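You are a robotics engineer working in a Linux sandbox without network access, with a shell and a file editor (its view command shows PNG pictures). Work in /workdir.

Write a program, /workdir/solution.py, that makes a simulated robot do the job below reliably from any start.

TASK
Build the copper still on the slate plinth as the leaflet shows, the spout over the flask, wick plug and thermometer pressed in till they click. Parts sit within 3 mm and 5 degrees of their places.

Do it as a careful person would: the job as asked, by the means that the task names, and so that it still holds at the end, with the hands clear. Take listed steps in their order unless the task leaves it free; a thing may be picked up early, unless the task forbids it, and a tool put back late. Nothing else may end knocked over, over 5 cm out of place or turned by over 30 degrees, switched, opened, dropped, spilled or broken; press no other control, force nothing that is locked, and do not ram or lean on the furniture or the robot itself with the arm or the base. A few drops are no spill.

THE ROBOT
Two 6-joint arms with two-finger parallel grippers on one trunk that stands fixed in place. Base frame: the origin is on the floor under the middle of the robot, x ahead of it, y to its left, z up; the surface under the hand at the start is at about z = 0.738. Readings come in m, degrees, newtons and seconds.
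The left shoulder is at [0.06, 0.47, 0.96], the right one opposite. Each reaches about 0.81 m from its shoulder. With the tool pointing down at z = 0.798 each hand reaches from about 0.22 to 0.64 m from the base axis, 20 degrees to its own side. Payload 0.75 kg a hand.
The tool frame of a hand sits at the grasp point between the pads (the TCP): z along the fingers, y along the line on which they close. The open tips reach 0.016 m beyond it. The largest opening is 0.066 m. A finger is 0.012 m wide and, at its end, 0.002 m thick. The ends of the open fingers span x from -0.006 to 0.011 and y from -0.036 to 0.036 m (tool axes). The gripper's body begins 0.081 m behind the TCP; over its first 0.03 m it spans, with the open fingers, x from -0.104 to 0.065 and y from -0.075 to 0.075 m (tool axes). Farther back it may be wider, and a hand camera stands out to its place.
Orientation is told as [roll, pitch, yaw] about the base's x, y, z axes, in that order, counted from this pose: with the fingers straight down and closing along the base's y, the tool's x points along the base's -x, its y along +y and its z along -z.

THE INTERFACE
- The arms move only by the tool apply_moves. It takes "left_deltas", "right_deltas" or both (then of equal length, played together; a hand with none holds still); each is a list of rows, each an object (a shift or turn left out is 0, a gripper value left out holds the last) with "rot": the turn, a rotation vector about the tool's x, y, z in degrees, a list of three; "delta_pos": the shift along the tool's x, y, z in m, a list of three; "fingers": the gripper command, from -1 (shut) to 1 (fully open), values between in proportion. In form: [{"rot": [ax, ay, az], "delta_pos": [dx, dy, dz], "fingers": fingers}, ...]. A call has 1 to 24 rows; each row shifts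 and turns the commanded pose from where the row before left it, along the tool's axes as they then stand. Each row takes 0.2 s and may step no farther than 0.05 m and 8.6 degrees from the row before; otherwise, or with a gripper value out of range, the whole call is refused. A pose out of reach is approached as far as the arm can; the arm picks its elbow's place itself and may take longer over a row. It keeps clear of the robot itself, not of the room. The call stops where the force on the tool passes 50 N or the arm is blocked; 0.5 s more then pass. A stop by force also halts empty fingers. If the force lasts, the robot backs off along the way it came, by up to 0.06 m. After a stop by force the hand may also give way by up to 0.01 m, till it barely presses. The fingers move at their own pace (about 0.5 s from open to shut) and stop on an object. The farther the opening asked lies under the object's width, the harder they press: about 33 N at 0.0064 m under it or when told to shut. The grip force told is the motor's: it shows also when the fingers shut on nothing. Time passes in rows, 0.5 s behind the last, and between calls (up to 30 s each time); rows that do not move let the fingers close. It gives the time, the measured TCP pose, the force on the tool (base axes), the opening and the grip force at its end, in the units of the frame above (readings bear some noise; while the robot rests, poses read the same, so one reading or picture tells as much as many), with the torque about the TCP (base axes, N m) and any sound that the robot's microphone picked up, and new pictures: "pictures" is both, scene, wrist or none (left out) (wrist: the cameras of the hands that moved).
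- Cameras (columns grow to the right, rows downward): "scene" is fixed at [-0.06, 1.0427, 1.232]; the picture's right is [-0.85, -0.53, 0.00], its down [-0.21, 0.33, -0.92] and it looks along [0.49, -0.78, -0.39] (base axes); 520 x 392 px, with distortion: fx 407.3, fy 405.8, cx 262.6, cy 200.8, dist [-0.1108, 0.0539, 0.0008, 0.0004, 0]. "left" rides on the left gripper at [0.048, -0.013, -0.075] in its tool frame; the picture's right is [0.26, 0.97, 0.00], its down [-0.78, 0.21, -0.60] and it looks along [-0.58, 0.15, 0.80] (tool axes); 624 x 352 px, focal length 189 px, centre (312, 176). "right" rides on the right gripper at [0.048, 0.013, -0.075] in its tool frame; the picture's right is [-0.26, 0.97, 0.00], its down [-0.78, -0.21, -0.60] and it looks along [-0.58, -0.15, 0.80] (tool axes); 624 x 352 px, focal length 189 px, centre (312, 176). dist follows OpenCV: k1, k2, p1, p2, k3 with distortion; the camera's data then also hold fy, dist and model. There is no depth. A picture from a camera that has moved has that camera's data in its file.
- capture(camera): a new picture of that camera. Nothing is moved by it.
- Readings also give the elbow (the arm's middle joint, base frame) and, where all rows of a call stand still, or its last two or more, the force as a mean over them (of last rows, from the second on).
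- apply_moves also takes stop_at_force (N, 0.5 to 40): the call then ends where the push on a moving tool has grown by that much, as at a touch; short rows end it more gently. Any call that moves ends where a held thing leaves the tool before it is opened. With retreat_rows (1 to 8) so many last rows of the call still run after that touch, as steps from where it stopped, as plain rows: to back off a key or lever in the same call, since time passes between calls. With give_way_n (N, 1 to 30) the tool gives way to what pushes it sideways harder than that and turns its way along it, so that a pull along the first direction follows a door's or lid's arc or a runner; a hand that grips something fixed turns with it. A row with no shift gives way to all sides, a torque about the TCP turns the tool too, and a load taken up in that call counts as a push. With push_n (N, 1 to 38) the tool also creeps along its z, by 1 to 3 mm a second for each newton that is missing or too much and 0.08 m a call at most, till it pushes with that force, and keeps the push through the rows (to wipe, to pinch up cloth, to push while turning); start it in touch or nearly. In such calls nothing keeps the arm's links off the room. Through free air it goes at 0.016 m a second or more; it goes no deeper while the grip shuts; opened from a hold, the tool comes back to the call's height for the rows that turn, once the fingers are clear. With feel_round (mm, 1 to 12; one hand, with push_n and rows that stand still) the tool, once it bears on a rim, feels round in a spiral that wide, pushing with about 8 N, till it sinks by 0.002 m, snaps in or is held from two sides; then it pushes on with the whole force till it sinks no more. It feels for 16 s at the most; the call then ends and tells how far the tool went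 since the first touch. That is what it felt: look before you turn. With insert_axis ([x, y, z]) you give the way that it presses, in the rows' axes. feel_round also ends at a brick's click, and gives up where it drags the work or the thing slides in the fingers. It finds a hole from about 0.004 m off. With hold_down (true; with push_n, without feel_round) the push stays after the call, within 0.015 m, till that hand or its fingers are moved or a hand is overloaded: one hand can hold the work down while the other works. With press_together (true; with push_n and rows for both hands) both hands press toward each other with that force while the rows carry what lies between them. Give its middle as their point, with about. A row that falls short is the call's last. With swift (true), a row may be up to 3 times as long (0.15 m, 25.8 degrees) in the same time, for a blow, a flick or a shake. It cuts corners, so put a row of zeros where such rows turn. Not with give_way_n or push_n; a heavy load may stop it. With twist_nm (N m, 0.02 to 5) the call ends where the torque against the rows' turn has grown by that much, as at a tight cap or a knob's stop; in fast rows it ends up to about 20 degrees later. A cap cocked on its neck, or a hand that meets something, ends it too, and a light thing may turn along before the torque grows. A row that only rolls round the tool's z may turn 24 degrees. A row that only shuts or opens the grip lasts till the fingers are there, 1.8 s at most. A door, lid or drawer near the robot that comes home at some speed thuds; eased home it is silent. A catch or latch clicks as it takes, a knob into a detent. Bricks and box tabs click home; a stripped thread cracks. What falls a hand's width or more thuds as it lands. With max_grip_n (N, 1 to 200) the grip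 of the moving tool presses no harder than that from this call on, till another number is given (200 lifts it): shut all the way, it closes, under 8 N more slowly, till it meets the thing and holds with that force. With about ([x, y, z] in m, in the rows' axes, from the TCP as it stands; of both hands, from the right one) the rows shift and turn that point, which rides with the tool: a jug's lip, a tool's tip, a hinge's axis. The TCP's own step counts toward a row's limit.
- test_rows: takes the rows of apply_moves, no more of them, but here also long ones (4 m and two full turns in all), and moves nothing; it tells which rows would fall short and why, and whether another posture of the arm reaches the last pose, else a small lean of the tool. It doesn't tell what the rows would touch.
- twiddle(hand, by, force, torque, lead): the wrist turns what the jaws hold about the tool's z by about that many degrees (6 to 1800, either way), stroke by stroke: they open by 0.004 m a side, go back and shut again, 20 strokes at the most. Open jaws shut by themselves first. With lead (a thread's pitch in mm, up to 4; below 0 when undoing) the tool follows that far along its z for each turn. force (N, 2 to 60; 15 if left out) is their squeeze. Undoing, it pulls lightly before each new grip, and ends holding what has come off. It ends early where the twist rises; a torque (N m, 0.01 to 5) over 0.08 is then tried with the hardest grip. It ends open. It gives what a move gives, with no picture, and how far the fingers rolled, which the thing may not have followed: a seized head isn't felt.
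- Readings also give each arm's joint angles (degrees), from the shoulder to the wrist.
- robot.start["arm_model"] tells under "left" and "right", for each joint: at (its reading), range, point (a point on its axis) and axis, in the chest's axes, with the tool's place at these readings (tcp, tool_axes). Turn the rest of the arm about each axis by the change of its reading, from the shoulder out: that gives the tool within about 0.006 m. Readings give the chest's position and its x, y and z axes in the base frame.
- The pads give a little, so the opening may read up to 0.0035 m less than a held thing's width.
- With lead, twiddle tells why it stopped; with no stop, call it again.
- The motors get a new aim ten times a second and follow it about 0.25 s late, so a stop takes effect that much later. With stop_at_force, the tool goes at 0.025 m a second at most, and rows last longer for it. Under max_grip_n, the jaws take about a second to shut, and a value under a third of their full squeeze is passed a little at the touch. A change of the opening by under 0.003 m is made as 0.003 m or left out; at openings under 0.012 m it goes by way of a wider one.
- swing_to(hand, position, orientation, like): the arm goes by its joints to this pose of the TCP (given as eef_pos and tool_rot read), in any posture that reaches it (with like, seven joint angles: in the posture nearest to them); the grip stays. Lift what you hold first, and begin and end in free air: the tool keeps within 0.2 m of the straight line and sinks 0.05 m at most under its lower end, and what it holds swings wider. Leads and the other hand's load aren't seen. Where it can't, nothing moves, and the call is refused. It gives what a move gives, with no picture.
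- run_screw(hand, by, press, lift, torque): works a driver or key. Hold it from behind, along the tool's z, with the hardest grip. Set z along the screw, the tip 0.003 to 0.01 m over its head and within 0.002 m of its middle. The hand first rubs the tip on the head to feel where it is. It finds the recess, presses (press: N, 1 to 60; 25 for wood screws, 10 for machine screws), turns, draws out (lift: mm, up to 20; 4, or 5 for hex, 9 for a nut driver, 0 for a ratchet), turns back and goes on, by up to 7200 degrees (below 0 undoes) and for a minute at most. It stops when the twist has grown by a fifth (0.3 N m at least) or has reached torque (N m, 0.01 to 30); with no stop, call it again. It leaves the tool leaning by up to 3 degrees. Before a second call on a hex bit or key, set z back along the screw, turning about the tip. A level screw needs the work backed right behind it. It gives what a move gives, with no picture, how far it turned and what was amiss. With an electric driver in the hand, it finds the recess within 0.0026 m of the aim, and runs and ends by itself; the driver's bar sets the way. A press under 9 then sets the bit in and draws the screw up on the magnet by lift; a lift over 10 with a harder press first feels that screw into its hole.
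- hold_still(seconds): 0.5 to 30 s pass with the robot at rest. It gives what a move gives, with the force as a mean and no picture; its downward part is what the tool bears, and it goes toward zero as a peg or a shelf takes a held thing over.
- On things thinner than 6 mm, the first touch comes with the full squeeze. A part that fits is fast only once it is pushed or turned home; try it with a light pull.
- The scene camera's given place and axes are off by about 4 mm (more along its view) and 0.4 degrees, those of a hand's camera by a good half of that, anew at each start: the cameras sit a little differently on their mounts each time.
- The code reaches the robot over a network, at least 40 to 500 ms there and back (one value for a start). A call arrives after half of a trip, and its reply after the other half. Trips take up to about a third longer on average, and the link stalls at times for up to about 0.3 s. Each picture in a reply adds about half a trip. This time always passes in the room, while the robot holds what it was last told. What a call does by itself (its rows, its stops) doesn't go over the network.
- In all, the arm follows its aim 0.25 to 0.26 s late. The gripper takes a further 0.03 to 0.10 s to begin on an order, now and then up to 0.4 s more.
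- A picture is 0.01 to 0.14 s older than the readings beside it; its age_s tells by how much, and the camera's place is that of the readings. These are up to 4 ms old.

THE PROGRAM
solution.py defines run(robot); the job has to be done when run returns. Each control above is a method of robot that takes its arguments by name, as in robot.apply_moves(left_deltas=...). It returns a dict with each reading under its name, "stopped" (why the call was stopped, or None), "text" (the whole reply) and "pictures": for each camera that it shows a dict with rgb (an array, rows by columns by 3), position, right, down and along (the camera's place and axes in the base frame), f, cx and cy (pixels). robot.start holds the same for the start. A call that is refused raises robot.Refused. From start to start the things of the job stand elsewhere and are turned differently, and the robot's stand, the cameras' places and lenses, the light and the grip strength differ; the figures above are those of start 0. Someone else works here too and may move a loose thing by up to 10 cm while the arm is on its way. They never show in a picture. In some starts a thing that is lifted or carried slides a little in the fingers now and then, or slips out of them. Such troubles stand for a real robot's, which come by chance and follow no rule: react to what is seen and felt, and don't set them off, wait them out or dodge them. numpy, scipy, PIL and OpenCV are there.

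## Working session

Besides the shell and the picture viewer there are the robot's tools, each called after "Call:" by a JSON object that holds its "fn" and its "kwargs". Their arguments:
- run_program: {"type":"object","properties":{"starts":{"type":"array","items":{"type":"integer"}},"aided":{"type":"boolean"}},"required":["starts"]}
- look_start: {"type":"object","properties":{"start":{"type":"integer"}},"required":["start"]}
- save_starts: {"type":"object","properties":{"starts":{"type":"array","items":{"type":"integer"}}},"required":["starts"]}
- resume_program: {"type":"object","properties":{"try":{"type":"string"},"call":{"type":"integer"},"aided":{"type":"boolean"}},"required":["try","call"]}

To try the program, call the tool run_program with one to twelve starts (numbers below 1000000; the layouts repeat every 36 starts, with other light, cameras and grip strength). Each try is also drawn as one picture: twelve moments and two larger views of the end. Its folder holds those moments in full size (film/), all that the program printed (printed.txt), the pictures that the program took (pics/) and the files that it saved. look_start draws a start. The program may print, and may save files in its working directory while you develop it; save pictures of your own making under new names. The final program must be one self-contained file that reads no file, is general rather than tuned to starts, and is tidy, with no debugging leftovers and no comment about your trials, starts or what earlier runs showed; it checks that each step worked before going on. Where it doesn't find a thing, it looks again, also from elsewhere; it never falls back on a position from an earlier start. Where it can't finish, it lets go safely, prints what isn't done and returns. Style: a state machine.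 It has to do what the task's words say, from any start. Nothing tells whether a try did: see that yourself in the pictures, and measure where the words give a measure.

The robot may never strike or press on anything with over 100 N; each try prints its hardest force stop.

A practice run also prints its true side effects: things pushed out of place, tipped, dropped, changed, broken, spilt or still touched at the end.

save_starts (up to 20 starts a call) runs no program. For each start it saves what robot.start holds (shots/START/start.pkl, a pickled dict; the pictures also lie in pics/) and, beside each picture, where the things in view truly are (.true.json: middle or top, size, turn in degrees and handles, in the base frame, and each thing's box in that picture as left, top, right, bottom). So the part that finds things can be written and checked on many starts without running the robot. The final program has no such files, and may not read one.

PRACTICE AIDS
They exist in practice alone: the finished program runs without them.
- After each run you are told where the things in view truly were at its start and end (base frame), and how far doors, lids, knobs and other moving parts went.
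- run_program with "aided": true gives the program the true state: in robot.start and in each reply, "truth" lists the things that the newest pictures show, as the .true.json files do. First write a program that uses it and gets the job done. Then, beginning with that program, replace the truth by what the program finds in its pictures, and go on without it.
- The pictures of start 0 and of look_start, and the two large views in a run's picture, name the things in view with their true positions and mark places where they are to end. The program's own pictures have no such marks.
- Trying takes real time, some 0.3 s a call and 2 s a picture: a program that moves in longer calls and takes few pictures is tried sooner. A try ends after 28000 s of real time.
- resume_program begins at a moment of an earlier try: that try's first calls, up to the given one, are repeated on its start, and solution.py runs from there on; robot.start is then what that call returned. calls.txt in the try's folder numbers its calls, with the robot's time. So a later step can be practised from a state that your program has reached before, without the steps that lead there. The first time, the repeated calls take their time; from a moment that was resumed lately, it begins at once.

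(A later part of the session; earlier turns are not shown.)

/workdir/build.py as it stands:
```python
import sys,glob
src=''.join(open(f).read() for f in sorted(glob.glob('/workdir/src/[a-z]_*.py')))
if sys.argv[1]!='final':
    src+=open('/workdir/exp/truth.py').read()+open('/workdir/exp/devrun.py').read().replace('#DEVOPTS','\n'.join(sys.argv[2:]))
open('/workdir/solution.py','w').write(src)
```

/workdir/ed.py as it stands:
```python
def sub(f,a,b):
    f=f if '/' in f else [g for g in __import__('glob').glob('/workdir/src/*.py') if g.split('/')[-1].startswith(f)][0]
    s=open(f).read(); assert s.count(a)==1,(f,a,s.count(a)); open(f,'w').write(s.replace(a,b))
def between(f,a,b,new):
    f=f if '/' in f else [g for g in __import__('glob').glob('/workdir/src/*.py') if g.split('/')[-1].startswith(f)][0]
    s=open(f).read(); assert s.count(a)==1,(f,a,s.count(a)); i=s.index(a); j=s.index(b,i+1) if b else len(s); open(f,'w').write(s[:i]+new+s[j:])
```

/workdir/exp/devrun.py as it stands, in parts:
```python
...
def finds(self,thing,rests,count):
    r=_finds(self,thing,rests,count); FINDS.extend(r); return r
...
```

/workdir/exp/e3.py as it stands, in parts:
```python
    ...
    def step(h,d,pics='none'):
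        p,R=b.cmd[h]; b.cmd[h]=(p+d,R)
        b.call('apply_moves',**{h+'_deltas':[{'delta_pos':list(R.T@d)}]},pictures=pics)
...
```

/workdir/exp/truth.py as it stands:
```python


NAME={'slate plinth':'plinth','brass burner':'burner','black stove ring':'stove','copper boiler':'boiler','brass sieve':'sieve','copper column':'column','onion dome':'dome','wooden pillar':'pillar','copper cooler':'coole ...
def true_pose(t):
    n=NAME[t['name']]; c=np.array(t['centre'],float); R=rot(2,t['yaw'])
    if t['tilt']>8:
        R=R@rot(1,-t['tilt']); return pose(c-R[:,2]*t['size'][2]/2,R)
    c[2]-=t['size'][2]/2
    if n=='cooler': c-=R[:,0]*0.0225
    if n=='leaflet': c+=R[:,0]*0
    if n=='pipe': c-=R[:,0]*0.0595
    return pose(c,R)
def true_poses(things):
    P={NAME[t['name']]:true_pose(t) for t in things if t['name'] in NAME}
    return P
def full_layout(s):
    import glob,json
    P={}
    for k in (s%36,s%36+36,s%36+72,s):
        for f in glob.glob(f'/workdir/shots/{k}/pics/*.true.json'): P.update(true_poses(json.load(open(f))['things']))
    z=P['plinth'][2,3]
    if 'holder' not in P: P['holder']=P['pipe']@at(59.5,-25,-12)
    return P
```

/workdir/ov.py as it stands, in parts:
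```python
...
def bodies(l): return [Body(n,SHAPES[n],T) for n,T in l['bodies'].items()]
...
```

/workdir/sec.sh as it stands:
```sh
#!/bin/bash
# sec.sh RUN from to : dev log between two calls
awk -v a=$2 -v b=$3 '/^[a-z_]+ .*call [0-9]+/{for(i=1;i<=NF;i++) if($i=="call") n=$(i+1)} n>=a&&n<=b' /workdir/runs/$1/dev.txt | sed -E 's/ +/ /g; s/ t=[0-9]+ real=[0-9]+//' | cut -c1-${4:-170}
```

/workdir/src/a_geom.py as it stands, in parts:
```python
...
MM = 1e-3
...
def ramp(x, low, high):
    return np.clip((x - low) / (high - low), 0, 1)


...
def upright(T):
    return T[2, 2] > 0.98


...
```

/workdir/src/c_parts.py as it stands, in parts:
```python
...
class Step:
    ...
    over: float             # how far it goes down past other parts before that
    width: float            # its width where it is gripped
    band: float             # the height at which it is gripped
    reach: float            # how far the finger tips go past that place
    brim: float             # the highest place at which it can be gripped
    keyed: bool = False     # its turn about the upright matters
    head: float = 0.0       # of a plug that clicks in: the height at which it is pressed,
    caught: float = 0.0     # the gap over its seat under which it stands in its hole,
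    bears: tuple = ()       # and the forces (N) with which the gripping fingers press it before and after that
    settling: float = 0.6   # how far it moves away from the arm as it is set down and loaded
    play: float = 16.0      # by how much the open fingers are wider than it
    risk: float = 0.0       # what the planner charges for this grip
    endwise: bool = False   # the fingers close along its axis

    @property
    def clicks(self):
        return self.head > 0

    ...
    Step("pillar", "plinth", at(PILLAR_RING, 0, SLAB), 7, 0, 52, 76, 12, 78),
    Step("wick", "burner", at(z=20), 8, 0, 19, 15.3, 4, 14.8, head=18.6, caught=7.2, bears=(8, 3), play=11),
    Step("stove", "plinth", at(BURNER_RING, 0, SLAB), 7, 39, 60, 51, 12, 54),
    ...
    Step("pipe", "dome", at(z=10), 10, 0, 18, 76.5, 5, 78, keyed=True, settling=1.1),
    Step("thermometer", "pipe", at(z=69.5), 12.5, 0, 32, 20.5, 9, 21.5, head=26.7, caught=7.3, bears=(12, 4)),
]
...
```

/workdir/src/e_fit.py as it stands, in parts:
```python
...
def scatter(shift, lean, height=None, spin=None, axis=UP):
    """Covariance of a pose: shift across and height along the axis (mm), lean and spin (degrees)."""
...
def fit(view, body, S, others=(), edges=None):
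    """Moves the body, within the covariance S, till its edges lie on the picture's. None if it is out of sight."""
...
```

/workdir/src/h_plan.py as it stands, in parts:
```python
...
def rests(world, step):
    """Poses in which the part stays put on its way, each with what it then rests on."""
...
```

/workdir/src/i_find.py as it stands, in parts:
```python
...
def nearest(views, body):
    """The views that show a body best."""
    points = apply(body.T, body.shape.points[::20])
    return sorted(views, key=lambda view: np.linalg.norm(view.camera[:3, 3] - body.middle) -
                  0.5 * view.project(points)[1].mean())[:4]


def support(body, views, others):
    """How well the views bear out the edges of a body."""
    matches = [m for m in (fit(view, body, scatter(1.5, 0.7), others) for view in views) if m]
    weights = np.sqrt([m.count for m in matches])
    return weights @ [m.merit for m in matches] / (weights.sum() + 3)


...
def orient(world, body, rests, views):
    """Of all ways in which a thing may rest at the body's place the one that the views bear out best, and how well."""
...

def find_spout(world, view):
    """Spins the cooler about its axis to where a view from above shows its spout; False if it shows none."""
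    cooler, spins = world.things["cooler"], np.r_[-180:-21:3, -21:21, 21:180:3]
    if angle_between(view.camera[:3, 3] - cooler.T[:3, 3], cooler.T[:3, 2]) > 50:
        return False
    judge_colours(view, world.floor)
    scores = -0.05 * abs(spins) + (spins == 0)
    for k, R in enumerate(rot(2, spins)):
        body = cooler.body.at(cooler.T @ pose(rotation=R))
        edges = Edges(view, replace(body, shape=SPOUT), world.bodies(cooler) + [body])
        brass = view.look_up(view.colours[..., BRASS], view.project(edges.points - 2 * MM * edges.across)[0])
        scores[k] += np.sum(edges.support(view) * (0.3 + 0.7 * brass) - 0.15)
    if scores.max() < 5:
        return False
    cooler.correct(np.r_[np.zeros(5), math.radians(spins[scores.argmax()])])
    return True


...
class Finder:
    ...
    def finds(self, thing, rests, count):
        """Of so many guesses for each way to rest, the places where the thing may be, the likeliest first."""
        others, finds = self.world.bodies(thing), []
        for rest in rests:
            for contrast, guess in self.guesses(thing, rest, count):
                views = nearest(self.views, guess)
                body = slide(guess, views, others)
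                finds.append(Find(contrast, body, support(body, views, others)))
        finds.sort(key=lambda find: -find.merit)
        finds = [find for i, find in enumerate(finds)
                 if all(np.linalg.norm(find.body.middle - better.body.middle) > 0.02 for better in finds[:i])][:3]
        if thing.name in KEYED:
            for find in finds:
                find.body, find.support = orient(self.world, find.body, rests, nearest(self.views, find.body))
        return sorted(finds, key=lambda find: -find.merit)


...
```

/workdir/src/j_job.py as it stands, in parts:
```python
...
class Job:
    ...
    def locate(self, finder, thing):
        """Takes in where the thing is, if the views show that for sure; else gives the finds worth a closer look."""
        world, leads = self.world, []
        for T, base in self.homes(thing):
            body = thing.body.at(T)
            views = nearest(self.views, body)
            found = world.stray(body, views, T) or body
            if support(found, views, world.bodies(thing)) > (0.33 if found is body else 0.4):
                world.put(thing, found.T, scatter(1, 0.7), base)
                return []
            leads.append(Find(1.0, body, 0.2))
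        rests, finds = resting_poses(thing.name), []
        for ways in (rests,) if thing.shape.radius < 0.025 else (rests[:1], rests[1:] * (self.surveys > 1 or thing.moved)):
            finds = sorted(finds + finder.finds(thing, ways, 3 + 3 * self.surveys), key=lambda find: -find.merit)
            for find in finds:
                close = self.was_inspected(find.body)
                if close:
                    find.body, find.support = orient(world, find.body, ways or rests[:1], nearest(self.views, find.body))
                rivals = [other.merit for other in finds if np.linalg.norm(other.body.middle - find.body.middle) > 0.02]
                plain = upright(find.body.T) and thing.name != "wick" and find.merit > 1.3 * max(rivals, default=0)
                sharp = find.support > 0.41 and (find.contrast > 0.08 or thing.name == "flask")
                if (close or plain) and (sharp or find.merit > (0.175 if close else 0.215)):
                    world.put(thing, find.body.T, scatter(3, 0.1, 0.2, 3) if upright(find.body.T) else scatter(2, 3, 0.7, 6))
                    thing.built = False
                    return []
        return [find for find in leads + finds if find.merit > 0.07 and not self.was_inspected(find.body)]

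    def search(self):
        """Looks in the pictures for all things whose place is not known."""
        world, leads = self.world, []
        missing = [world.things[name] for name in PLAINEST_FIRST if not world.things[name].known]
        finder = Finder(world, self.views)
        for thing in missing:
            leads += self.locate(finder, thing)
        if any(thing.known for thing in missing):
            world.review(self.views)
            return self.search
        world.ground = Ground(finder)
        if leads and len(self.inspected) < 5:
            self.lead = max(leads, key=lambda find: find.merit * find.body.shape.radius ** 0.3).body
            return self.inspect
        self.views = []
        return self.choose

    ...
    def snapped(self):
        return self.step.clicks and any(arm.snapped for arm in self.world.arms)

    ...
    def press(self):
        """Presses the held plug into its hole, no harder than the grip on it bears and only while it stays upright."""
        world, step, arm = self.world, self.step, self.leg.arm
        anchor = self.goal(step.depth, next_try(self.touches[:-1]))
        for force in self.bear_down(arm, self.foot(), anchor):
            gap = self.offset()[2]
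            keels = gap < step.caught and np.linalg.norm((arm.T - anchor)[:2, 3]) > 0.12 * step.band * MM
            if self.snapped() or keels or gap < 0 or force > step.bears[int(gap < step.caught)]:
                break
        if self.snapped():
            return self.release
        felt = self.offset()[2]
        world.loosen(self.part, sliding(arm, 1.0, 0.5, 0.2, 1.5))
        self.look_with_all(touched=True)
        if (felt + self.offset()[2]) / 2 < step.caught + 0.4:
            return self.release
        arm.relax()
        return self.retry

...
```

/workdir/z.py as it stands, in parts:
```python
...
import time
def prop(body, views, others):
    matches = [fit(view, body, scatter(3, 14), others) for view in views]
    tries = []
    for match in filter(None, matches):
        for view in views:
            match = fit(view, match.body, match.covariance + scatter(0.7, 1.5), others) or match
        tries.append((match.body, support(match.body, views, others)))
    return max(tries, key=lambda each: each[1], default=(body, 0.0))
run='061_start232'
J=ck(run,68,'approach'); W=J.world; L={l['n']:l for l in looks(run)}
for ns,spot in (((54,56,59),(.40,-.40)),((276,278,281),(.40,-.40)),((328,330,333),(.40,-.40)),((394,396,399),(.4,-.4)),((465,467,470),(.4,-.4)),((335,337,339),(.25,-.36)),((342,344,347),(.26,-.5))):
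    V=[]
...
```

```bash
cd /workdir && cp -r src old/src_ctx17a && cat > e.py <<'EOF'
from ed import *
sub('c_','''    bears: tuple = ()       # and the forces (N) with which the gripping fingers press it before and after that
''','''    bears: float = 0.0      # and the force (N) with which the gripping fingers may press it that far
''')
sub('c_','bears=(8, 3)','bears=6')
sub('c_','bears=(12, 4)','bears=12')
sub('j_','''"""Presses the held plug into its hole, no harder than the grip on it bears and only while it stays upright."""''',
 '''"""Presses the held plug into its hole till it stands there, no harder than the grip on it bears."""''')
sub('j_','''            keels = gap < step.caught and np.linalg.norm((arm.T - anchor)[:2, 3]) > 0.12 * step.band * MM
            if self.snapped() or keels or gap < 0 or force > step.bears[int(gap < step.caught)]:
''','''            if self.snapped() or gap < 0 or force > step.bears * ramp(gap, step.caught - 3, step.caught - 1):
''')
sub('i_','''def find_spout(''','''def prop(body, views, others):
    """Lets a body tilt freely, as if it leant on something; gives the pose that the views bear out best, and how well."""
    tries = []
    for match in filter(None, [fit(view, body, scatter(3, 14), others) for view in views]):
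        for view in views:
            match = fit(view, match.body, match.covariance + scatter(0.7, 1.5), others) or match
        tries.append((match.body, support(match.body, views, others)))
    return max(tries, key=lambda each: each[1], default=(body, 0.0))


def find_spout(''')
sub('i_','''for better in finds[:i])][:3]''','''for better in finds[:i])][:count // 2]''')
sub('j_','''                    find.body, find.support = orient(world, find.body, ways or rests[:1], nearest(self.views, find.body))
''','''                    views = nearest(self.views, find.body)
                    find.body, find.support = orient(world, find.body, ways or rests[:1], views)
                    if find.merit < 0.175:
                        find.body, find.support = prop(find.body, views, world.bodies(thing))
''')
sub('j_','''if find.merit > 0.07 and not''','''if find.merit > 0.07 / self.surveys and not''')
sub('j_','''len(self.inspected) < 5:''','''len(self.inspected) < 3 + 2 * self.surveys:''')
EOF
python e.py && grep -n "def ramp" -A4 src/a_geom.py; ls runs/061_start232/ck | grep -E "survey|ck_22"; ls runs/061_start248/ck | grep -E "ck_9[6-9]"; sed -n 100,427p src/h_plan.py
```

```text
32:def ramp(x, low, high):
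33-    return np.clip((x - low) / (high - low), 0, 1)
34-
35-
36-def pose(position=(0, 0, 0), rotation=None):
ck_223_release.pkl
ck_226_check.pkl
ck_228_choose.pkl
ck_228_survey.pkl
ck_281_survey.pkl
ck_347_survey.pkl
ck_418_survey.pkl
ck_8_survey.pkl
ck_967_insert.pkl
ck_979_press.pkl
ck_981_release.pkl
ck_984_check.pkl
ck_988_approach.pkl
ck_988_choose.pkl
ck_994_recover.pkl
ck_995_survey.pkl
ck_99_poise.pkl


# ---------------------------------------------------------------- choosing grips and ways

PITCHES = np.array([-115, -100, -88, -76, -66, -56, -45, -30, -15, 0, 12, 24, 36, 46, 55, 63, 70, 77, 84, 92, 100, 115, 130, 142, 155])
TURNS = np.r_[0:360:15, 7, 22, 158, 173, 187, 202, 338, 353]


def grips(step):
    """Tool poses in the part's frame, by pitch about the line of the pads and turn about the part's axis."""
    R = rot(2, TURNS)[None] @ (rot(0, np.array([90, -90])) if step.endwise else rot(1, 180 - PITCHES))[:, None]
    G = np.zeros(R.shape[:2] + (4, 4))
    G[..., :3, :3], G[..., 3, 3] = R, 1.0
    G[..., :3, 3] = (step.band * UP - R @ pad_point(step) / MM) * MM
    return G


def pad_point(step):
    """Where the part's axis passes between the pads, in the tool frame."""
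    return np.array([3.6 - 0.07 * step.reach, 0, 16 - step.reach]) * MM


def open_for(step):
    return min(WIDEST, (step.width + step.play) * MM)


def levelled(step, T, arm):
    """The same pose of a round part, told with its y axis level and, if it stands, across the arm."""
    if step.keyed:
        return T
    level = np.cross(UP, T[:3, 2] if abs(T[2, 2]) < 0.97 else T[:3, 3] - arm.shoulder)
    return T @ pose(rotation=rot(2, heading(T[:3, :3].T @ level) - 90))


def rate(space, tools, rise):
    """Cost and joint angles (for both ways of the wrist) of tool poses that are reached from above."""
    arm = space.arm
    qs = [arm.solve(tools + np.outer([0, 0, s * rise, 0], [0, 0, 0, 1])) for s in (0, 0.35, 1)]
    lean = np.degrees(np.arccos(np.clip(-tools[..., 2, 2], -1, 1)))
    cost = strain(arm, qs[0]) + 0.5 * strain(arm, qs[2]) + (lean[..., None] / 55) ** 2
    cost[~(np.ptp(qs, axis=0).max(-1) < 40)] = np.inf
    for q, least in zip(qs, (1.0 * MM, 1.0 * MM, 6 * MM)):
        k = np.isfinite(cost)
        if k.any():
            gaps = space.gaps(q[k])
            crowding = (1.2 * np.maximum(1 - gaps / 0.016, 0) ** 3).sum(1)
            cost[k] += np.where(gaps.min(1) > least, crowding, np.inf)
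    return cost, qs[0]


@dataclass
class Leg:
    """One move of a part by one arm."""
    step: Step
    arm: Arm
    cost: float = np.inf
    grip: np.ndarray = None         # the tool's pose in the part's frame
    pick: np.ndarray = None         # joint angles at the pick
    place: np.ndarray = None        # and at the goal
    onto: Thing = None              # what the part is put on
    goal: np.ndarray = None         # its pose on that, unless it goes to its seat

    @property
    def final(self):
        return self.goal is None


def pick_rise(step, T=np.eye(4)):
    """From how high the fingers come down on the part at that pose."""
    top = (SHAPES[step.name].points @ T[2, :3]).max()
    return top + (step.reach + 22.5 - step.band * T[2, 2]) * MM


def seat_rise(step, T):
    return max((step.depth + step.over + 26) * MM, pick_rise(step, T))


def pair(step, arm, picks, places):
    """The best pick and place that share a grip."""
    (c0, q0), (c1, q1) = picks, places
    best = Leg(step, arm)
    risks = step.risk + 3.0 * (step.name == "pipe") * np.cos(np.radians(TURNS)) ** 2     # it can swing between the pads
    for p in range(len(c0)):
        a, b = np.argwhere(np.isfinite(c0[p])), np.argwhere(np.isfinite(c1[p]))
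        if len(a) and len(b):
            qa, qb = q0[p][tuple(a.T)], q1[p][tuple(b.T)]
            cost = c0[p][tuple(a.T)][:, None] + 1.3 * c1[p][tuple(b.T)] + 1.5 * (a[:, 1:] != b[:, 1]) + risks[a[:, :1]]
            cost += cdist(qa[:, 3:], qb[:, 3:], "cityblock") / 250 + np.abs(qa[:, 3:] - REST[3:]).sum(1)[:, None] / 400
            if step.keyed:
                cost[a[:, :1] != b[:, 0]] = np.inf
            i, j = np.unravel_index(np.argmin(cost), cost.shape)
            if cost[i, j] < best.cost:
                best = Leg(step, arm, cost[i, j], grips(step)[p, a[i, 0]], qa[i], qb[j])
    return best


def room(world, points, *without):
    """How far the table is free round each point, but for some things."""
    taken = np.vstack([apply(b.T, b.shape.points[::3]) for b in world.bodies(*without)])
    return np.minimum(cKDTree(taken[:, :2]).query(points[:, :2])[0], world.ground.room_at(points))


def free_spots(world, step, count=7):
    """Places on the table, within reach of both arms, where the part can be put down."""
    thing = world.things[step.name]
    spots = np.stack(np.meshgrid(np.arange(0.23, 0.62, 0.015), np.arange(-0.33, 0.34, 0.015), [world.floor]), -1).reshape(-1, 3)
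    free = room(world, spots, thing) - thing.shape.high[1]
    reach = np.max([np.linalg.norm((spots - arm.shoulder)[:, :2], axis=1) for arm in world.arms], axis=0)
    merit = np.where(free > 0.018, np.minimum(free, max(0.05, thing.shape.radius)) - 0.3 * reach, -np.inf)
    chosen = []
    while len(chosen) < count and np.isfinite(merit.max()):
        chosen.append(spots[np.argmax(merit)])
        merit[np.linalg.norm(spots - chosen[-1], axis=1) < 0.055] = -np.inf
    return chosen


def rests(world, step):
    """Poses in which the part stays put on its way, each with what it then rests on."""
    thing, holder, ways = world.things[step.name], world.things["holder"], [np.eye(4)] * (step.name != "pipe")
    if step.name == "pipe" or step.clicks or not upright(thing.T):
        ways += [way for way in resting_poses(step.name) if -0.55 < way[2, 2] < 0.1]
    turns = [pose(rotation=R) for R in rot(2, np.arange(0, 360, 30))]
    ways = [each @ way for way in ways for each in (turns[::2] if step.keyed or not upright(way) else turns[:1])]
    places = [(holder.T @ PIPE_IN_HOLDER @ each, holder) for each in turns[2:-1] if step.name == "pipe" and holder.known]
    for T, onto in places + [(shifted(way, spot), world.table) for way, spot in product(ways, free_spots(world, step))]:
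        if upright(T) and not step.keyed or room(world, apply(T, thing.shape.points[::5]), thing, onto).min() > 0.018:
            yield T, onto


def seat_pose(world, step):
    """Where the part is to sit, on the parts as they stand."""
    things = world.things
    T = pose((things[step.base].T @ step.seat)[:3, 3], things["plinth"].T[:3, :3])
    if step.name == "pipe":
        span = apply(things["coil"].T, [0, 0, 0.094]) - T[:3, 3]
        T[:3, :3] = rot(2, heading(span))
        T[:3, 3] += T[:3, 0] * (np.linalg.norm(span[:2]) - PIPE_SPAN * MM) / 2
    return T


def drawn_place(world, step):
    """Where the leaflet has the part, on the plinth as it stands."""
    below = next((other for other in STEPS if other.name == step.base), None)
    return (drawn_place(world, below) if below else world.things["plinth"].T) @ step.seat


def options(world, step, T, rise, others):
    """For each arm the costs and joint angles of all grips on the part at that pose, among the other bodies."""
    bodies = others + [world.things[step.name].body.at(T)]
    return [rate(Space(world, arm, open_for(step), bodies), levelled(step, T, arm) @ grips(step), rise) for arm in world.arms]


def foreseen(world, step, done):
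    """The bodies round the step's part as they will stand when some other steps are done."""
    places = {other.name: drawn_place(world, other) for other in done if not world.things[other.name].built}
    return [body.at(places.get(body.name, body.T)) for body in world.bodies(world.things[step.name])]


def plan(world, step, aside=False):
    """The next leg of a part's way to its seat: straight there, or aside to a spot where it is gripped anew."""
    thing = world.things[step.name]
    kinds = step.kinds(head_down=thing.T[2, 2] < -0.9)
    now, then = world.bodies(thing), foreseen(world, step, STEPS[:ORDER[step.name]])
    seat = drawn_place(world, step) if aside else seat_pose(world, step)

    def rated(T, rise, others):
        return [options(world, kind, T, rise(kind, T), others) for kind in kinds]

    def best(picks, places):
        return min((pair(kind, arm, a, b) for kind, *both in zip(kinds, picks, places)
                    for arm, a, b in zip(world.arms, *both)), key=lambda each: each.cost)

    def by_grip(costs):
        return np.concatenate([kind.risk / 2 + cost.min(2 if step.keyed else (1, 2)).ravel()
                               for kind, both in zip(kinds, costs) for cost, _ in both])

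    picks, seats = rated(thing.T, pick_rise, now), rated(seat, seat_rise, then)
    legs = [] if aside else [replace(best(picks, seats), onto=world.things[step.base])]
    stops = [(rest, onto, rated(rest, pick_rise, now)) for rest, onto in rests(world, step)] if aside or legs[0].cost > 6 else []
    if stops:
        tolls = np.array([7.0 if step.keyed and not upright(rest) else 1.5 for rest, _, _ in stops])
        onward = np.array([best(rated(rest, pick_rise, then) if aside else there, seats).cost for rest, _, there in stops])
        holds = np.array([by_grip(there) for _, _, there in stops])
        hops = np.array([(hold + holds).min(1) for hold in holds]) + tolls + 3
        for _ in range(2):
            onward = np.minimum(onward, (hops + onward).min(1))
        for (rest, onto, there), further in zip(stops, tolls + onward):
            leg = best(picks, there)
            legs.append(replace(leg, cost=0.55 * leg.cost + further, onto=onto, goal=inv(onto.T) @ rest))
    leg = min(legs, key=lambda each: each.cost, default=None)
    if leg is None or not np.isfinite(leg.cost):
        raise Trouble(f"no grip takes the {step.name} to its place")
    leg.grip = inv(thing.T) @ levelled(step, thing.T, leg.arm) @ leg.grip
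    return leg


def piles(world):
    """Each tall part that is built in, the latest first, with the parts that stand on it."""
    built = [world.things[step.name] for step in STEPS[ORDER["pillar"]:] if world.things[step.name].built and not step.clicks]
    return [[thing for thing in built[k:] if thing.name == "pipe" or np.linalg.norm((thing.T - built[k].T)[:2, 3]) < 0.01]
            for k in reversed(range(len(built)))]


def in_the_way(world, step):
    """Other steps whose parts have to go aside now: they hem in a part, or the growing still will hem them in."""
    def pick_cost(each, others):
        return min(20.0, *(cost.min() for kind in each.kinds()[1:]
                           for cost, _ in options(world, kind, world.things[kind.name].T, pick_rise(kind), others)))

    part = world.things[step.name]
    cost = pick_cost(step, world.bodies(part))
    for later in STEPS[ORDER[step.name] + 1:] + [step]:
        thing = world.things[later.name]
        if not thing.known or thing.built:
            continue
        if cost > 9 and pick_cost(step, world.bodies(part, thing)) < cost - 6:
            yield later
        elif pick_cost(later, foreseen(world, later, STEPS[:ORDER[later.name]])) > 9:
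            now = pick_cost(later, world.bodies(thing))
            if pick_cost(later, foreseen(world, later, [step])) > now + 1:
                yield later
            elif now > 19:
                yield from (STEPS[ORDER[pile[-1].name]] for pile in piles(world) if pick_cost(later, world.bodies(thing, *pile)) < 9)


def flat(points):
    """The x and y of points as complex numbers."""
    return points[..., 0] + 1j * points[..., 1]


def towed(places, rings, shifts):
    """The plinth's places (middle and direction, both flat) after each ring was pulled by each shift; it trails behind."""
    middle, way, rings = places[..., 0, None, None], places[..., 1, None, None], rings[:, None]
    pin = middle + rings * way + shifts
    for _ in range(6):
        way = way * np.exp(1j * (shifts / way).imag * rings / (DRAG_RADIUS ** 2 + rings ** 2) / 6)
    return np.stack([pin - rings * way, way], -1)


def plan_tow(world, home):
    """The first of one or two legs that bring the plinth's rings into better reach, if that is worth it.

    The plinth stays near its home pose."""
    plinth, rings = world.things["plinth"], np.array([tow.seat[0, 3] for tow in TOWS])
    now, home, outline = flat(plinth.T.T[[3, 0]]), flat(home.T[[3, 0]]), flat(plinth.shape.solids[0].creases[::5])

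    def hardship(places, leeway=1.0):
        reach = np.min([abs(places[..., :1] + places[..., 1:] * rings - flat(arm.shoulder)) for arm in world.arms], axis=0)
        reach[..., 0] += 0.04 * ramp(reach[..., 0] - reach[..., 1], 0.085, 0.12)    # the hand has to come round the pillar
        strayed = np.maximum(abs(places[..., 0] - home[0]) / 0.044, abs(np.angle(places[..., 1] / home[1], True)) / 26)
        return np.where(strayed > leeway, np.inf, np.sum((np.maximum(reach - [0.62, 0.63, 0.64], 0) / 0.02) ** 2, -1))

    def room_round(places):
        points = places[..., :1] + places[..., 1:] * outline
        return room(world, np.c_[points.real.ravel(), points.imag.ravel(), np.zeros(points.size)], plinth).reshape(points.shape)

    def fits(places):
        return (room_round(places) > np.minimum(room_round(now) - 0.002, 0.012)).all(-1)

    picks = [[rate(Space(world, arm, open_for(tow), world.bodies()), plinth.T @ tow.seat @ grips(tow), pick_rise(tow))
              for arm in world.arms] for tow in TOWS]
    handy = np.array([[cost.min() < 5.5 for cost, _ in both] for both in picks])
    firsts = towed(now, rings, 0.08 * flat(disc(33)))
    which, shift = np.nonzero(handy.any(1)[:, None] & np.isfinite(hardship(firsts)) & fits(firsts) & fits((firsts + now) / 2))
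    firsts, shifts = firsts[which, shift], 0.08 * flat(disc(11))
    seconds = towed(firsts, rings[handy.any(1)], shifts)
    costs = hardship(seconds) + 4 * (shifts != 0) + 0.02 * hardship(firsts)[:, None, None]
    worth = costs < hardship(now, 1.08) - (3 if plinth.moved else 10)
    worth[worth] = fits(seconds[worth])
    costs = costs.min((1, 2), where=worth, initial=np.inf)
    for k in np.argsort(costs)[:min(np.isfinite(costs).sum(), 30)]:
        tow, (middle, way) = TOWS[which[k]], firsts[k]
        goal = pose([middle.real, middle.imag, world.floor], rot(2, np.angle(way, True)))
        for arm, pick in compress(zip(world.arms, picks[which[k]]), handy[which[k]]):
            space = Space(world, arm, open_for(tow), world.bodies(plinth))
            leg = pair(tow, arm, pick, rate(space, goal @ tow.seat @ grips(tow), pick_rise(tow)))
            if np.isfinite(leg.cost) and np.abs(leg.place - leg.pick).max() < 60:
                return replace(leg, grip=tow.seat @ leg.grip, onto=world.table, goal=inv(world.table.T) @ goal)
    return None


def plan_carry(world, step, arm, goal, rise):
    """The turn about its axis with which the held part is best put at the goal, and the joint angles there."""
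    thing = arm.load
    hold, across = inv(thing.local), (inv(goal) @ levelled(step, goal, arm))[:3, 1]
    spins = [0.0] if step.keyed else np.arange(0, 360, 7.5) + heading(across) - heading(hold[:3, 1])
    spins = np.array([pose(rotation=rot(2, a)) for a in spins])
    space = Space(world, arm, open_for(step), world.bodies(thing))
    cost, q = rate(space, goal @ spins @ hold, rise)
    cost = cost + np.abs(q - arm.angles)[..., 3:].sum(-1) / 300 + 1.2 * (q[..., 4] * arm.angles[4] < 0)
    i, j = np.unravel_index(np.argmin(np.nan_to_num(cost, nan=np.inf)), cost.shape)
    if not np.isfinite(cost[i, j]):
        raise Trouble(f"the {step.name} can't be set down as it is held")
    return spins[i], q[i, j]


def plan_push(world, step):
    """The arm and the joint angles with which the finger tips best press on a plug's head."""
    tools = seat_pose(world, step) @ grips(replace(step, band=step.head + step.depth, reach=0))
    rated = [(arm, *rate(Space(world, arm, PUSHING_OPENING, world.bodies(world.things[step.name])), tools, 0.03))
             for arm in world.arms]
    arm, cost, q = min(rated, key=lambda each: each[1].min())
    if not np.isfinite(cost.min()):
        raise Trouble(f"no hand can press on the {step.name}")
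    return arm, q.reshape(-1, 6)[cost.argmin()]


def viewpoints(space, point, slant, others):
    """Joint angles and places from which an arm's camera sees a point, best first.

    It should look down by about slant, and another way than from the other places."""
    arm = space.arm
    d, high, around, roll = (a.ravel() for a in np.meshgrid(
        [0.15, 0.18, 0.22, 0.27, 0.33, 0.4, 0.48], [10, 22, 35, 50, 65, 78], np.arange(0, 360, 18), [0, -35, 35, 90, -90, 140, 220]))
    R = rot(2, around) @ rot(1, 90 + high) @ rot(2, 90 + roll)
    cameras = np.tile(np.eye(4), (len(d), 1, 1))
    cameras[:, :3, :3], cameras[:, :3, 3] = R @ rot(0, -20), point - d[:, None] * R[:, :, 2]
    q = arm.solve(cameras @ inv(arm.camera.local))
    cost = d / 0.07 + ((high - slant) / 30) ** 2
    for eye in others:
        alike = R[:, :, 2] @ unit(point - eye)
        cost += 1.2 * (R[:, :2, 2] @ unit((point - eye)[:2])) ** 2 + 3.0 * ramp(alike, 0.8, 1.0)
    cost = cost[:, None] + strain(arm, q) + np.abs(q[..., 3:] - REST[3:]).sum(-1) / 150 + 2.0 * (q[..., 4] < 0)
    order = np.argsort(np.nan_to_num(cost, nan=np.inf).ravel())[:np.isfinite(cost).sum()]
    for start in range(0, min(len(order), 800), 80):
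        batch = order[start:start + 80]
        for k in batch[space.gaps(q.reshape(-1, 6)[batch]).min(1) > 0.024]:
            yield q.reshape(-1, 6)[k], cameras[k // 2, :3, 3]
```

```bash
cd /workdir && cat > e.py <<'EOF'
from ed import *
sub('j_','''                    if find.merit < 0.175:
''','''                    if find.merit < 0.175 and self.surveys > 1:
''')
EOF
python e.py && python build.py dev "DEV['stop']=('stove','approach')" "DEV['resume']='/workdir/runs/061_start232/ck/ck_281_survey.pkl'"
```

```text
(no output)
```

Call:
{"fn": "resume_program", "kwargs": {"try": "061_start232", "call": 281, "aided": true}}

```text
start 232: the program ran to its end; ended at 755 s after 158 calls; force stops 0; side effects: none; picture: runs/062_start232/film.png
truly, at the start (base frame, m): slate plinth middle [0.478, -0.062, 0.756], turned 172.0 degrees; brass burner middle [0.366, 0.101, 0.756], turned 3.0 degrees; black stove ring middle [0.536, 0.133, 0.771], turned 40.0 degrees; copper boiler middle [0.372, 0.188, 0.782], turned 8.0 degrees; brass sieve middle [0.264, -0.112, 0.76], turned -5.0 degrees; copper column middle [0.516, 0.275, 0.767], turned -155.0 degrees; onion dome middle [0.298, 0.346, 0.774], turned 85.0 degrees; wooden pillar middle [0.446, -0.258, 0.783], turned 40.0 degrees; copper cooler middle [0.25, -0.462, 0.784], turned -93.0 degrees; cooling coil middle [0.235, -0.354, 0.789], turned -131.0 degrees; receiving flask middle [0.238, -0.255, 0.773], turned 11.0 degrees; swan neck pipe middle [0.476, -0.434, 0.795], turned -97.0 degrees; wick plug middle [0.395, -0.401, 0.752], turned 167.0 degrees; round thermometer middle [0.564, -0.342, 0.756], turned 6.0 degrees; pipe holder middle [0.451, -0.432, 0.775], turned -97.0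 degrees
truly, at the end (base frame, m): slate plinth middle [0.478, -0.062, 0.756], turned 172.0 degrees; brass burner middle [0.561, -0.074, 0.776], turned -20.0 degrees; black stove ring middle [0.536, 0.133, 0.771], turned 40.0 degrees; copper boiler middle [0.372, 0.188, 0.782], turned 8.0 degrees; brass sieve middle [0.264, -0.112, 0.76], turned -5.0 degrees; copper column middle [0.516, 0.275, 0.767], turned -155.0 degrees; onion dome middle [0.298, 0.346, 0.774], turned 85.0 degrees; wooden pillar middle [0.443, -0.058, 0.803], turned 59.0 degrees; copper cooler middle [0.25, -0.462, 0.784], turned -93.0 degrees; cooling coil middle [0.235, -0.354, 0.789], turned -131.0 degrees; receiving flask middle [0.37, -0.048, 0.793], turned 14.0 degrees; swan neck pipe middle [0.476, -0.434, 0.795], turned -97.0 degrees; wick plug middle [0.561, -0.074, 0.795], turned -87.0 degrees; round thermometer middle [0.564, -0.342, 0.756], turned 6.0 degrees; knurled spindle middle [0.402, 0.451, 0.793], turned -93.0 degrees; black hand wheel middle [0.318, 0.462, 0.758], turned -93.0 degrees
Not in place: stove, boiler, sieve, column, dome, cooler, coil, pipe, thermometer
VERDICT stove 208.5 z-20.5 t0 y-0; boiler 323.6 z-70.5 t0 y-0; sieve 300.6 z-130.0 t0 y-0; column 351.9 z-140.5 t0 y0; dome 496.0 z-180.5 t0 y-0; cooler 428.0 z-94.2 t0 y95; coil 362.7 z-105.2 t0 y0; pipe 311.3 z-178.5 t0 y91; thermometer 268.2 z-259.5 t0 y-0;
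```

```bash
cd /workdir && r=$(ls -t runs | head -1); ./ds.sh $r; grep -E "find wick" runs/$r/dev.txt
```

```text
== 062_start232
surv@281 no-wick insp@326 | wick@333R>tc9 | wick@360Rc5 t1 s1.0z5 p1.1 e0.3 push@410 snap426 | stov@436L>tc6 <Not in place: stove, boiler, sieve, column, dome, cooler, coil, pipe, > <VERDICT stove 208.5 z-20.5 t0 y-0; boiler 323.6 z-70.5 t0 y-0; sieve 300.6 z-130.0 t0 y-0; column 351.9 z-140.5 t0 y0; dome 496.0 z-180.5 t0 y-0; cooler 428.0 z-94.2 t0 y>
   find wick no  49,22@41,-40t127*2mm 11,21@25,-36t0 9,17@19,-10t60 8,15@63,37t60 4s
   find wick YES *2mm 47,30@41,-40t112*2mm 13,37@25,-36t127 15,17@25,-48t60 6,24@31,33t180 6s
```

```bash
cd /workdir && python build.py dev "DEV['resume']='/workdir/runs/061_start248/ck/ck_979_press.pkl'"
```

```text
(no output)
```

Call:
{"fn": "resume_program", "kwargs": {"try": "061_start248", "call": 979, "aided": true}}

```text
start 248: the program ran to its end; ended at 1859 s after 49 calls; force stops 0; side effects: none; picture: runs/063_start248/film.png
truly, at the start (base frame, m): slate plinth middle [0.545, -0.021, 0.749], turned -169.0 degrees; brass burner middle [0.462, 0.176, 0.75], turned 57.0 degrees; black stove ring middle [0.243, 0.208, 0.765], turned -174.0 degrees; copper boiler middle [0.47, 0.288, 0.776], turned 99.0 degrees; brass sieve middle [0.272, 0.082, 0.753], turned -100.0 degrees; copper column middle [0.367, 0.135, 0.761], turned 180.0 degrees; onion dome middle [0.343, 0.343, 0.768], turned 21.0 degrees; wooden pillar middle [0.274, -0.221, 0.777], turned -146.0 degrees; copper cooler middle [0.333, -0.428, 0.777], turned -108.0 degrees; cooling coil middle [0.595, -0.191, 0.783], turned 131.0 degrees; receiving flask middle [0.325, -0.001, 0.767], turned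 166.0 degrees; swan neck pipe middle [0.482, -0.344, 0.789], turned -90.0 degrees; wick plug middle [0.587, -0.324, 0.745], turned -134.0 degrees; round thermometer middle [0.575, -0.395, 0.749], turned 82.0 degrees; knurled spindle middle [0.353, 0.456, 0.786], turned -89.0 degrees; leaflet middle [0.664, 0.321, 0.868], turned -89.0 degrees
truly, at the end (base frame, m): slate plinth middle [0.514, -0.049, 0.749], turned 177.0 degrees; brass burner middle [0.599, -0.055, 0.77], turned 31.0 degrees; black stove ring middle [0.6, -0.054, 0.785], turned 179.0 degrees; copper boiler middle [0.6, -0.053, 0.846], turned -11.0 degrees; copper column middle [0.6, -0.054, 0.901], turned 150.0 degrees; onion dome middle [0.599, -0.054, 0.948], turned -58.0 degrees; wooden pillar middle [0.48, -0.048, 0.797], turned -154.0 degrees; copper cooler middle [0.457, -0.047, 0.871], turned 176.0 degrees; cooling coil middle [0.48, -0.049, 0.888], turned 151.0 degrees; receiving flask middle [0.407, -0.042, 0.787], turned 157.0 degrees; swan neck pipe middle [0.539, -0.052, 0.966], turned 178.0 degrees; round thermometer middle [0.598, -0.055, 1.008], turned 59.0 degrees; knurled spindle middle [0.353, 0.456, 0.786], turned -89.0 degrees; brass spacer middle [0.352, 0.531, 0.766], turned -89.0 degrees; brass spacer middle [0.35, 0.601, 0.766], turned -89.0 degrees; peg board middle [0.307, 0.53, 0.762], turned -89.0 degrees
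The still is built.
VERDICT coil 2.1 z0.8 t0 y-0;
```

```bash
cd /workdir && r=$(ls -t runs | head -1); ./sec.sh $r 979 1100 220 | head -50; python build.py dev "DEV['resume']='/workdir/runs/061_start248/ck/ck_995_survey.pkl'"
```

```text
press thermometer call 979
 push 980 at [1.2 0.5 4.4] F 6.7 6.1
 look 981 r 0.3s ther(0.6,58,1) ther(0.59,59,1) | err vs pipe [ 0.6 0. -1.1] tilt 0.5/[2]
 look 982 l 0.2s pipe(0.56,93,1) dome(0.29,62,0) | err vs pipe [ 0. 0.5 -0.7] tilt 0.6/[2]
release thermometer call 982
check thermometer call 985
 look 986 r 0.2s ther(0.39,81,6) pipe(0.47,56,1) | err vs pipe [-0.7 -0.1 -2. ] tilt 0.3/[2]
 look 987 l 0.1s pipe(0.54,106,1) dome(0.29,59,0) ther(0.61,41,1) | err vs pipe [-0.8 -0.2 -0.9] tilt 0.2/[2]
 true seat ther [2] [-0.5 -0.1 6. ] pl [-0.1 0.5 5.5] est [-2.2 -0.4 6.4]
choose thermometer call 987
push_home thermometer call 987
 travel l 1 -> [ 0. -45. 125. 0. 70. 0.] off [ 0.4 -0.2 -0.3 0.2 -0. 0.2]
 travel r 2 -> [37. 37. 44. 3. 53. -5.] off [ 0. -1.6 2.4 -0.1 -1.3 0.3]
 look 992 r 0.1s ther(0.55,104,9) pipe(0.69,47,1) | err vs pipe [-0.6 -0.1 -0.7] tilt 0.8/[2]
 settle 9x [ 0. -0.5 -1.5] [ 0.5 0.1 -0.2]
 settle 2x [ 0.4 -0.1 0.6] [0.2 0.2 0.1]
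 sink 1012 True 1.8,2.1,5.3(F-2.1) 3.5,3.6,3.4(o-0.16 F2.7) 4.1,4.4,3.2(o-0.03 F4.8) 4.5,4.8,3.2(o0.18 F7.6) 4.6,4.9,3.2(o0.34 F7.4) 5.4,5.5,2.9(o0.41 F7.9) 6.4,5.5,2.7(o0.65 F10.3)
 push 1013 at [ 0.7 1.2 -1.1] F 13.3 12.8
 push 1014 at [-0. 0.9 -1.2] F 17.7 18.4
 push 1015 at [-0.3 0.4 -2. ] F 21.5 22.3
 push 1016 at [-1.1 -0.4 -2.7] F 25.3 26.0
 SOUND 1017 ['heard: snap']
 push 1017 at [-1.5 -0.3 -6. ] F 22.0 21.0
 push 1018 at [-0.9 0.2 -6.1] F 27.1 27.8
 push 1019 at [-0.1 0.6 -6.6] F 32.8 33.7
 push 1020 at [ 0. 0.7 -6.8] F 37.3 37.3
check thermometer call 1023
 look 1024 r 0.1s ther(0.57,112,2) pipe(0.69,51,1) | err vs pipe [ 0.4 0.8 -0.7] tilt 0.3/[0]
 true seat ther [0] [0.4 0.9 0. ] pl [ 0.8 1.6 -0.5] est [-1.8 -0.3 0.7]
choose thermometer call 1024
finish call 1024
 travel r 1 -> [ 0. -47. 125. -0. 70. 1.] off [ 0.5 -2.4 0.4 -0.2 -0.3 0.8]
The still is built.
VERDICT coil 2.1 z0.8 t0 y-0;
```

Call:
{"fn": "resume_program", "kwargs": {"try": "061_start248", "call": 995, "aided": true}}

```text
start 248: the program ran to its end; ended at 3399 s after 529 calls; force stops 0; side effects: none; picture: runs/064_start248/film.png
truly, at the start (base frame, m): slate plinth middle [0.545, -0.021, 0.749], turned -169.0 degrees; brass burner middle [0.462, 0.176, 0.75], turned 57.0 degrees; black stove ring middle [0.243, 0.208, 0.765], turned -174.0 degrees; copper boiler middle [0.47, 0.288, 0.776], turned 99.0 degrees; brass sieve middle [0.272, 0.082, 0.753], turned -100.0 degrees; copper column middle [0.367, 0.135, 0.761], turned 180.0 degrees; onion dome middle [0.343, 0.343, 0.768], turned 21.0 degrees; wooden pillar middle [0.274, -0.221, 0.777], turned -146.0 degrees; copper cooler middle [0.333, -0.428, 0.777], turned -108.0 degrees; cooling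 coil middle [0.595, -0.191, 0.783], turned 131.0 degrees; receiving flask middle [0.325, -0.001, 0.767], turned 166.0 degrees; swan neck pipe middle [0.482, -0.344, 0.789], turned -90.0 degrees; wick plug middle [0.587, -0.324, 0.745], turned -134.0 degrees; round thermometer middle [0.575, -0.395, 0.749], turned 82.0 degrees; knurled spindle middle [0.353, 0.456, 0.786], turned -89.0 degrees; leaflet middle [0.664, 0.321, 0.868], turned -89.0 degrees
truly, at the end (base frame, m): slate plinth middle [0.514, -0.049, 0.749], turned 177.0 degrees; brass burner middle [0.599, -0.055, 0.77], turned 31.0 degrees; black stove ring middle [0.6, -0.054, 0.785], turned 179.0 degrees; copper boiler middle [0.6, -0.053, 0.846], turned -11.0 degrees; copper column middle [0.6, -0.053, 0.901], turned 150.0 degrees; onion dome middle [0.599, -0.054, 0.948], turned -58.0 degrees; wooden pillar middle [0.48, -0.048, 0.797], turned -154.0 degrees; copper cooler middle [0.458, -0.047, 0.871], turned 176.0 degrees; cooling coil middle [0.48, -0.049, 0.888], turned 151.0 degrees; receiving flask middle [0.407, -0.042, 0.787], turned 157.0 degrees; swan neck pipe middle [0.541, -0.052, 0.966], turned 178.0 degrees; round thermometer middle [0.597, 0.094, 0.746], turned -148.0 degrees; knurled spindle middle [0.353, 0.456, 0.786], turned -89.0 degrees; brass spacer middle [0.352, 0.531, 0.766], turned -89.0 degrees; peg board middle [0.307, 0.53, 0.762], turned -89.0 degrees; brass spacer middle [0.35, 0.601, 0.766], turned -89.0 degrees
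Not in place: thermometer
VERDICT coil 2.1 z0.8 t0 y-0; thermometer 142.4 z-257.9 t49 y0;
```

```bash
cd /workdir && r=$(ls -t runs | head -1); ./ds.sh $r; grep -E "find ther" runs/$r/dev.txt
```

```text
== 064_start248
surv@995 no-ther insp@1039 surv@1046 insp@1090 insp@1097 insp@1109 | ther@1119L>tsc9 <TROUBLE 1123 approach the thermometer is not where it was> surv@1124 no-ther insp@1169 surv@1176 insp@1220 insp@1227 insp@1238 insp@1247 no-ther surv@1254 insp@1298 insp@1305 stray thermometer [7.1 7.9 0.8] 7 insp@1314 stray thermometer [15.2 6.1 6.5] 1 no-ther insp@1321 insp@1330 insp@1340 insp@1357 insp@1368 insp@1376 no-ther surv@1385 insp@1428 insp@1435 insp@1444 insp@1452 insp@1461 no-ther insp@1469 insp@1479 insp@1489 insp@1498 insp@1510 <Not in place: thermometer> <VERDICT coil 2.1 z0.8 t0 y-0; thermometer 142.4 z-257.9 t49 y0;>
   find thermometer no  8,21@57,64t90 7,22@55,66t49 8,16@55,64t49 3s
   find thermometer no  12,13@52,-0t90 11,13@59,10t90*10mm 7,13@50,-1t49 3s
   find thermometer no  8,18@59,10t49*6mm 5,18@58,14t90 5,15@38,45t180 6,12@37,-8t90 3s
   find thermometer no  13,19@60,10t90*13mm 11,13@58,13t90 6,14@49,-1t49 5,14@38,45t180 4s
   find thermometer no  11,19@58,13t90 13,19@60,10t41*4mm 4,16@37,45t49 9,9@65,-10t90 6s
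   find thermometer YES *3mm 11,44@59,10t50*3mm 13,16@58,13t90 9,11@66,-1t90 5,14@38,45t180 6s
   find thermometer no  10,20@59,11t90*16mm 11,16@58,13t90 12,15@47,1t90 2s
   find thermometer no  11,17@54,0t90 7,19@57,21t49 11,13@58,18t90 3s
   find thermometer no  10,23@60,10t49*7mm 9,22@58,22t90 9,19@58,18t90 13,14@58,13t90 4s
   find thermometer no  10,22@60,10t49*7mm 9,22@58,22t90 9,19@58,17t90 9,17@58,24t90 4s
   find thermometer no  16,20@58,13t90 8,26@58,22t90 13,21@60,10t45*9mm 9,23@58,17t90 6s
   find thermometer no  18,26@58,13t90 10,26@58,17t90 9,28@58,19t90 10,22@58,23t90 6s
   find thermometer no  18,26@58,13t90 10,30@58,19t91 11,27@58,16t90 15,21@60,10t18*5mm 12s
   find thermometer no  12,17@50,0t90 12,17@57,13t90 10,18@58,20t90 7,21@57,22t49 10,16@58,18t90 10,16@58,15t90 3s
   find thermometer no  15,16@57,13t90 12,17@53,-0t90 10,18@58,20t90 10,17@58,22t90 11,16@58,18t90 10,17@58,16t90 4s
   find thermometer no  15,17@58,13t69 10,20@58,22t90 12,17@52,0t90 10,17@58,18t90 9,15@58,16t90 9,13@58,25t90 6s
   find thermometer no  10,17@53,-0t90 10,15@58,18t90 10,15@65,0t49 9,29@58,20t100 10,14@58,16t90 9,14@59,11t90*11mm 7s
   find thermometer no  9,25@50,0t90 14,24@58,13t100 10,17@58,19t90 9,9@53,-0t31 10,16@58,23t77 10,14@58,16t90 10s
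   find thermometer no  10,16@59,20t71 8,18@65,-1t90 11,16@59,11t49*10mm 11,15@58,18t90 11,19@58,23t77 10,14@58,15t90 9s
   find thermometer no  15,20@59,12t74*26mm 10,16@58,17t90 10,16@50,0t16 11,11@65,-2t89 10,16@58,23t76 13,12@58,10t90*11mm 12s
   find thermometer no  14,24@58,13t100 9,14@58,23t70 9,19@64,1t137 10,11@58,20t41 12,15@59,10t90*9mm 7,17@58,23t77 14s
   find thermometer no  13,21@60,10t34*3mm 16,17@58,13t98 10,14@60,19t23 9,14@58,10t64*20mm 10,15@58,26t90 10,14@51,0t52 15s
   find thermometer no  16,18@58,13t100 12,20@60,10t13*7mm 11,12@58,20t15 10,13@58,26t68 10,16@58,23t77 10,15@50,1t28 16s
   find thermometer no  11,20@49,0t90 9,21@57,64t90 6,23@55,67t49 10,17@58,13t90 7,20@57,21t49 9,17@59,11t90*17mm 6,19@56,29t49 3s
   find thermometer no  13,16@59,11t90*19mm 8,20@57,21t49 12,14@57,9t49*28mm 10,14@58,17t90 12,13@52,0t90 9,14@58,14t90 8,14@65,-1t90 4s
   find thermometer no  11,20@58,16t90 15,14@59,14t70 7,24@57,64t90 11,35@59,10t50*4mm 10,17@58,22t90 10,16@58,19t90 12,14@53,0t90 7s
   find thermometer no  13,22@59,10t12*5mm 6,22@57,21t49 11,20@58,16t77 9,14@50,0t90 8,13@37,-10t90 9,11@58,26t90 4,16@64,0t0 8s
   find thermometer no  16,15@58,13t67 12,23@60,10t25*8mm 10,16@59,16t78 10,26@58,23t78 10,17@59,19t45 7,16@47,0t90 11,12@53,-0t90 13s
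   find thermometer no  12,21@58,16t103 9,24@59,10t2*8mm 5,17@58,21t85 10,14@58,26t90 11,13@59,20t64 7,14@54,-0t49 16,17@59,13t73 14s
   find thermometer no  12,15@58,16t66 8,24@60,10t27*9mm 11,24@58,23t79 11,19@58,17t103 10,13@53,0t90 9,12@58,25t39 7,8@66,-1t90 13s
   find thermometer no  16,22@58,12t82*29mm 12,15@58,16t70 9,15@59,21t73 13,21@60,10t51*10mm 9,11@50,0t102 9,11@58,25t48 6,11@57,-0t90 16s
   find thermometer no  11,21@58,17t102 17,15@59,13t74 11,27@58,23t78 9,25@61,11t58*16mm 10,16@58,20t72 7,17@51,-11t90 10,10@50,0t14 16s
   find thermometer no  16,14@59,13t73 11,14@58,16t60 13,21@60,10t36*5mm 11,26@58,23t78 6,19@57,64t90 10,15@59,19t44 8,10@51,0t50 16s
   find thermometer no  16,13@58,14t68 11,22@58,16t103 11,28@58,23t78 9,25@61,11t58*16mm 10,15@59,19t44 9,22@57,65t32 9,10@51,0t81 17s
```

```bash
cd /workdir && ./sec.sh 064_start248 1109 1123 200 | tail -22; cat pv.py; python pv.py 064_start248 thermometer 45 4 1112 1116 1119 1123; ls runs/064_start248/looks | tr '\n' ' ' | cut -c1-300
```

```text
search thermometer call 1109
 find thermometer no 11,19@58,13t90 13,19@60,10t41*4mm 4,16@37,45t49 9,9@65,-10t90 6s
inspect thermometer call 1109
 travel l 2 -> [-42. 54. 53. 23. 62. -54.] off [ 0. -0.1 0.2 -0.1 -0.4 -0.8]
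 look 1112 l 0.1s | err vs pipe [ 15.8 -154. 268.7] tilt 7.5/[49]
 travel l 3 -> [-39. 50. 62. 16. 54. 110.] off [ 0. 0.4 -0.3 0.2 0.4 -0.1]
 look 1116 l 0.1s | err vs pipe [ 15.8 -154. 268.7] tilt 7.5/[49]
 travel l 2 -> [-38. 37. 83. 18. 35. 32.] off [-0.2 0. -0.1 -0.1 0.3 0.4]
 look 1119 l 0.1s | err vs pipe [ 15.8 -154. 268.7] tilt 7.5/[49]
search thermometer call 1119
 find thermometer YES *3mm 11,44@59,10t50*3mm 13,16@58,13t90 9,11@66,-1t90 5,14@38,45t180 6s
 review 28 []
search thermometer call 1119
choose thermometer call 1119
approach thermometer call 1119 left onto=table risk=4 cost=9.1 q=[-35. 60. 52. 2. 46. 85.]
 travel l 2 -> [-35. 55. 53. 2. 50. 85.] off [ 0.2 -0.7 0.6 0. -0.3 0.2]
 look 1123 l 0.2s ther(0.15,71,3) ther(0.19,68,1) | err vs plin [ 5.4 -3.4 1.9] tilt 49.2/[49]
TROUBLE 1123 approach the thermometer is not where it was
recover thermometer call 1123
from ov import *
# pv.py RUN thing half k n...: crops round the true place of a thing
run,name,half,k=sys.argv[1],sys.argv[2],int(sys.argv[3]),int(sys.argv[4]); ims=[]
log=pickle.load(open(f'runs/{run}/log.pkl','rb'))
for n in map(int,sys.argv[5:]):
    fs=sorted(glob.glob(f'runs/{run}/looks/*.pkl'),key=lambda f:abs(int(f[-8:-4])-n)); l=pickle.load(open(fs[0],'rb')); raw={}
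    for m,_,_,r in log:
        if m<=l['n']+8: raw.update({t['name']:t for t in r.get('truth') or []})
    c=[t['centre'] for t in raw.values() if NAME.get(t['name'])==name][0]
    p=apply(l['bodies']['plinth']@inv(true_poses(raw.values())['plinth']),np.array(c))
    ims.append(label(crop(mkview(l),p,half,k,bodies(l)),f"{l['n']} {np.linalg.norm(l['camera'][:3,3]-p):.2f}"))
mont(ims,max(1,1300//(2*half*k)),'v/o.png',1)
1041.pkl 1043.pkl 1046.pkl 1092.pkl 1094.pkl 1097.pkl 1101.pkl 1104.pkl 1109.pkl 1112.pkl 1116.pkl 1119.pkl 1123.pkl 1171.pkl 1173.pkl 1176.pkl 1222.pkl 1224.pkl 1227.pkl 1230.pkl 1233.pkl 1238.pkl 1240.pkl 1244.pkl 1247.pkl 1249.pkl 1252.pkl 1254.pkl 1300.pkl 1302.pkl 1305.pkl 1308.pkl 1311.pkl 131
```

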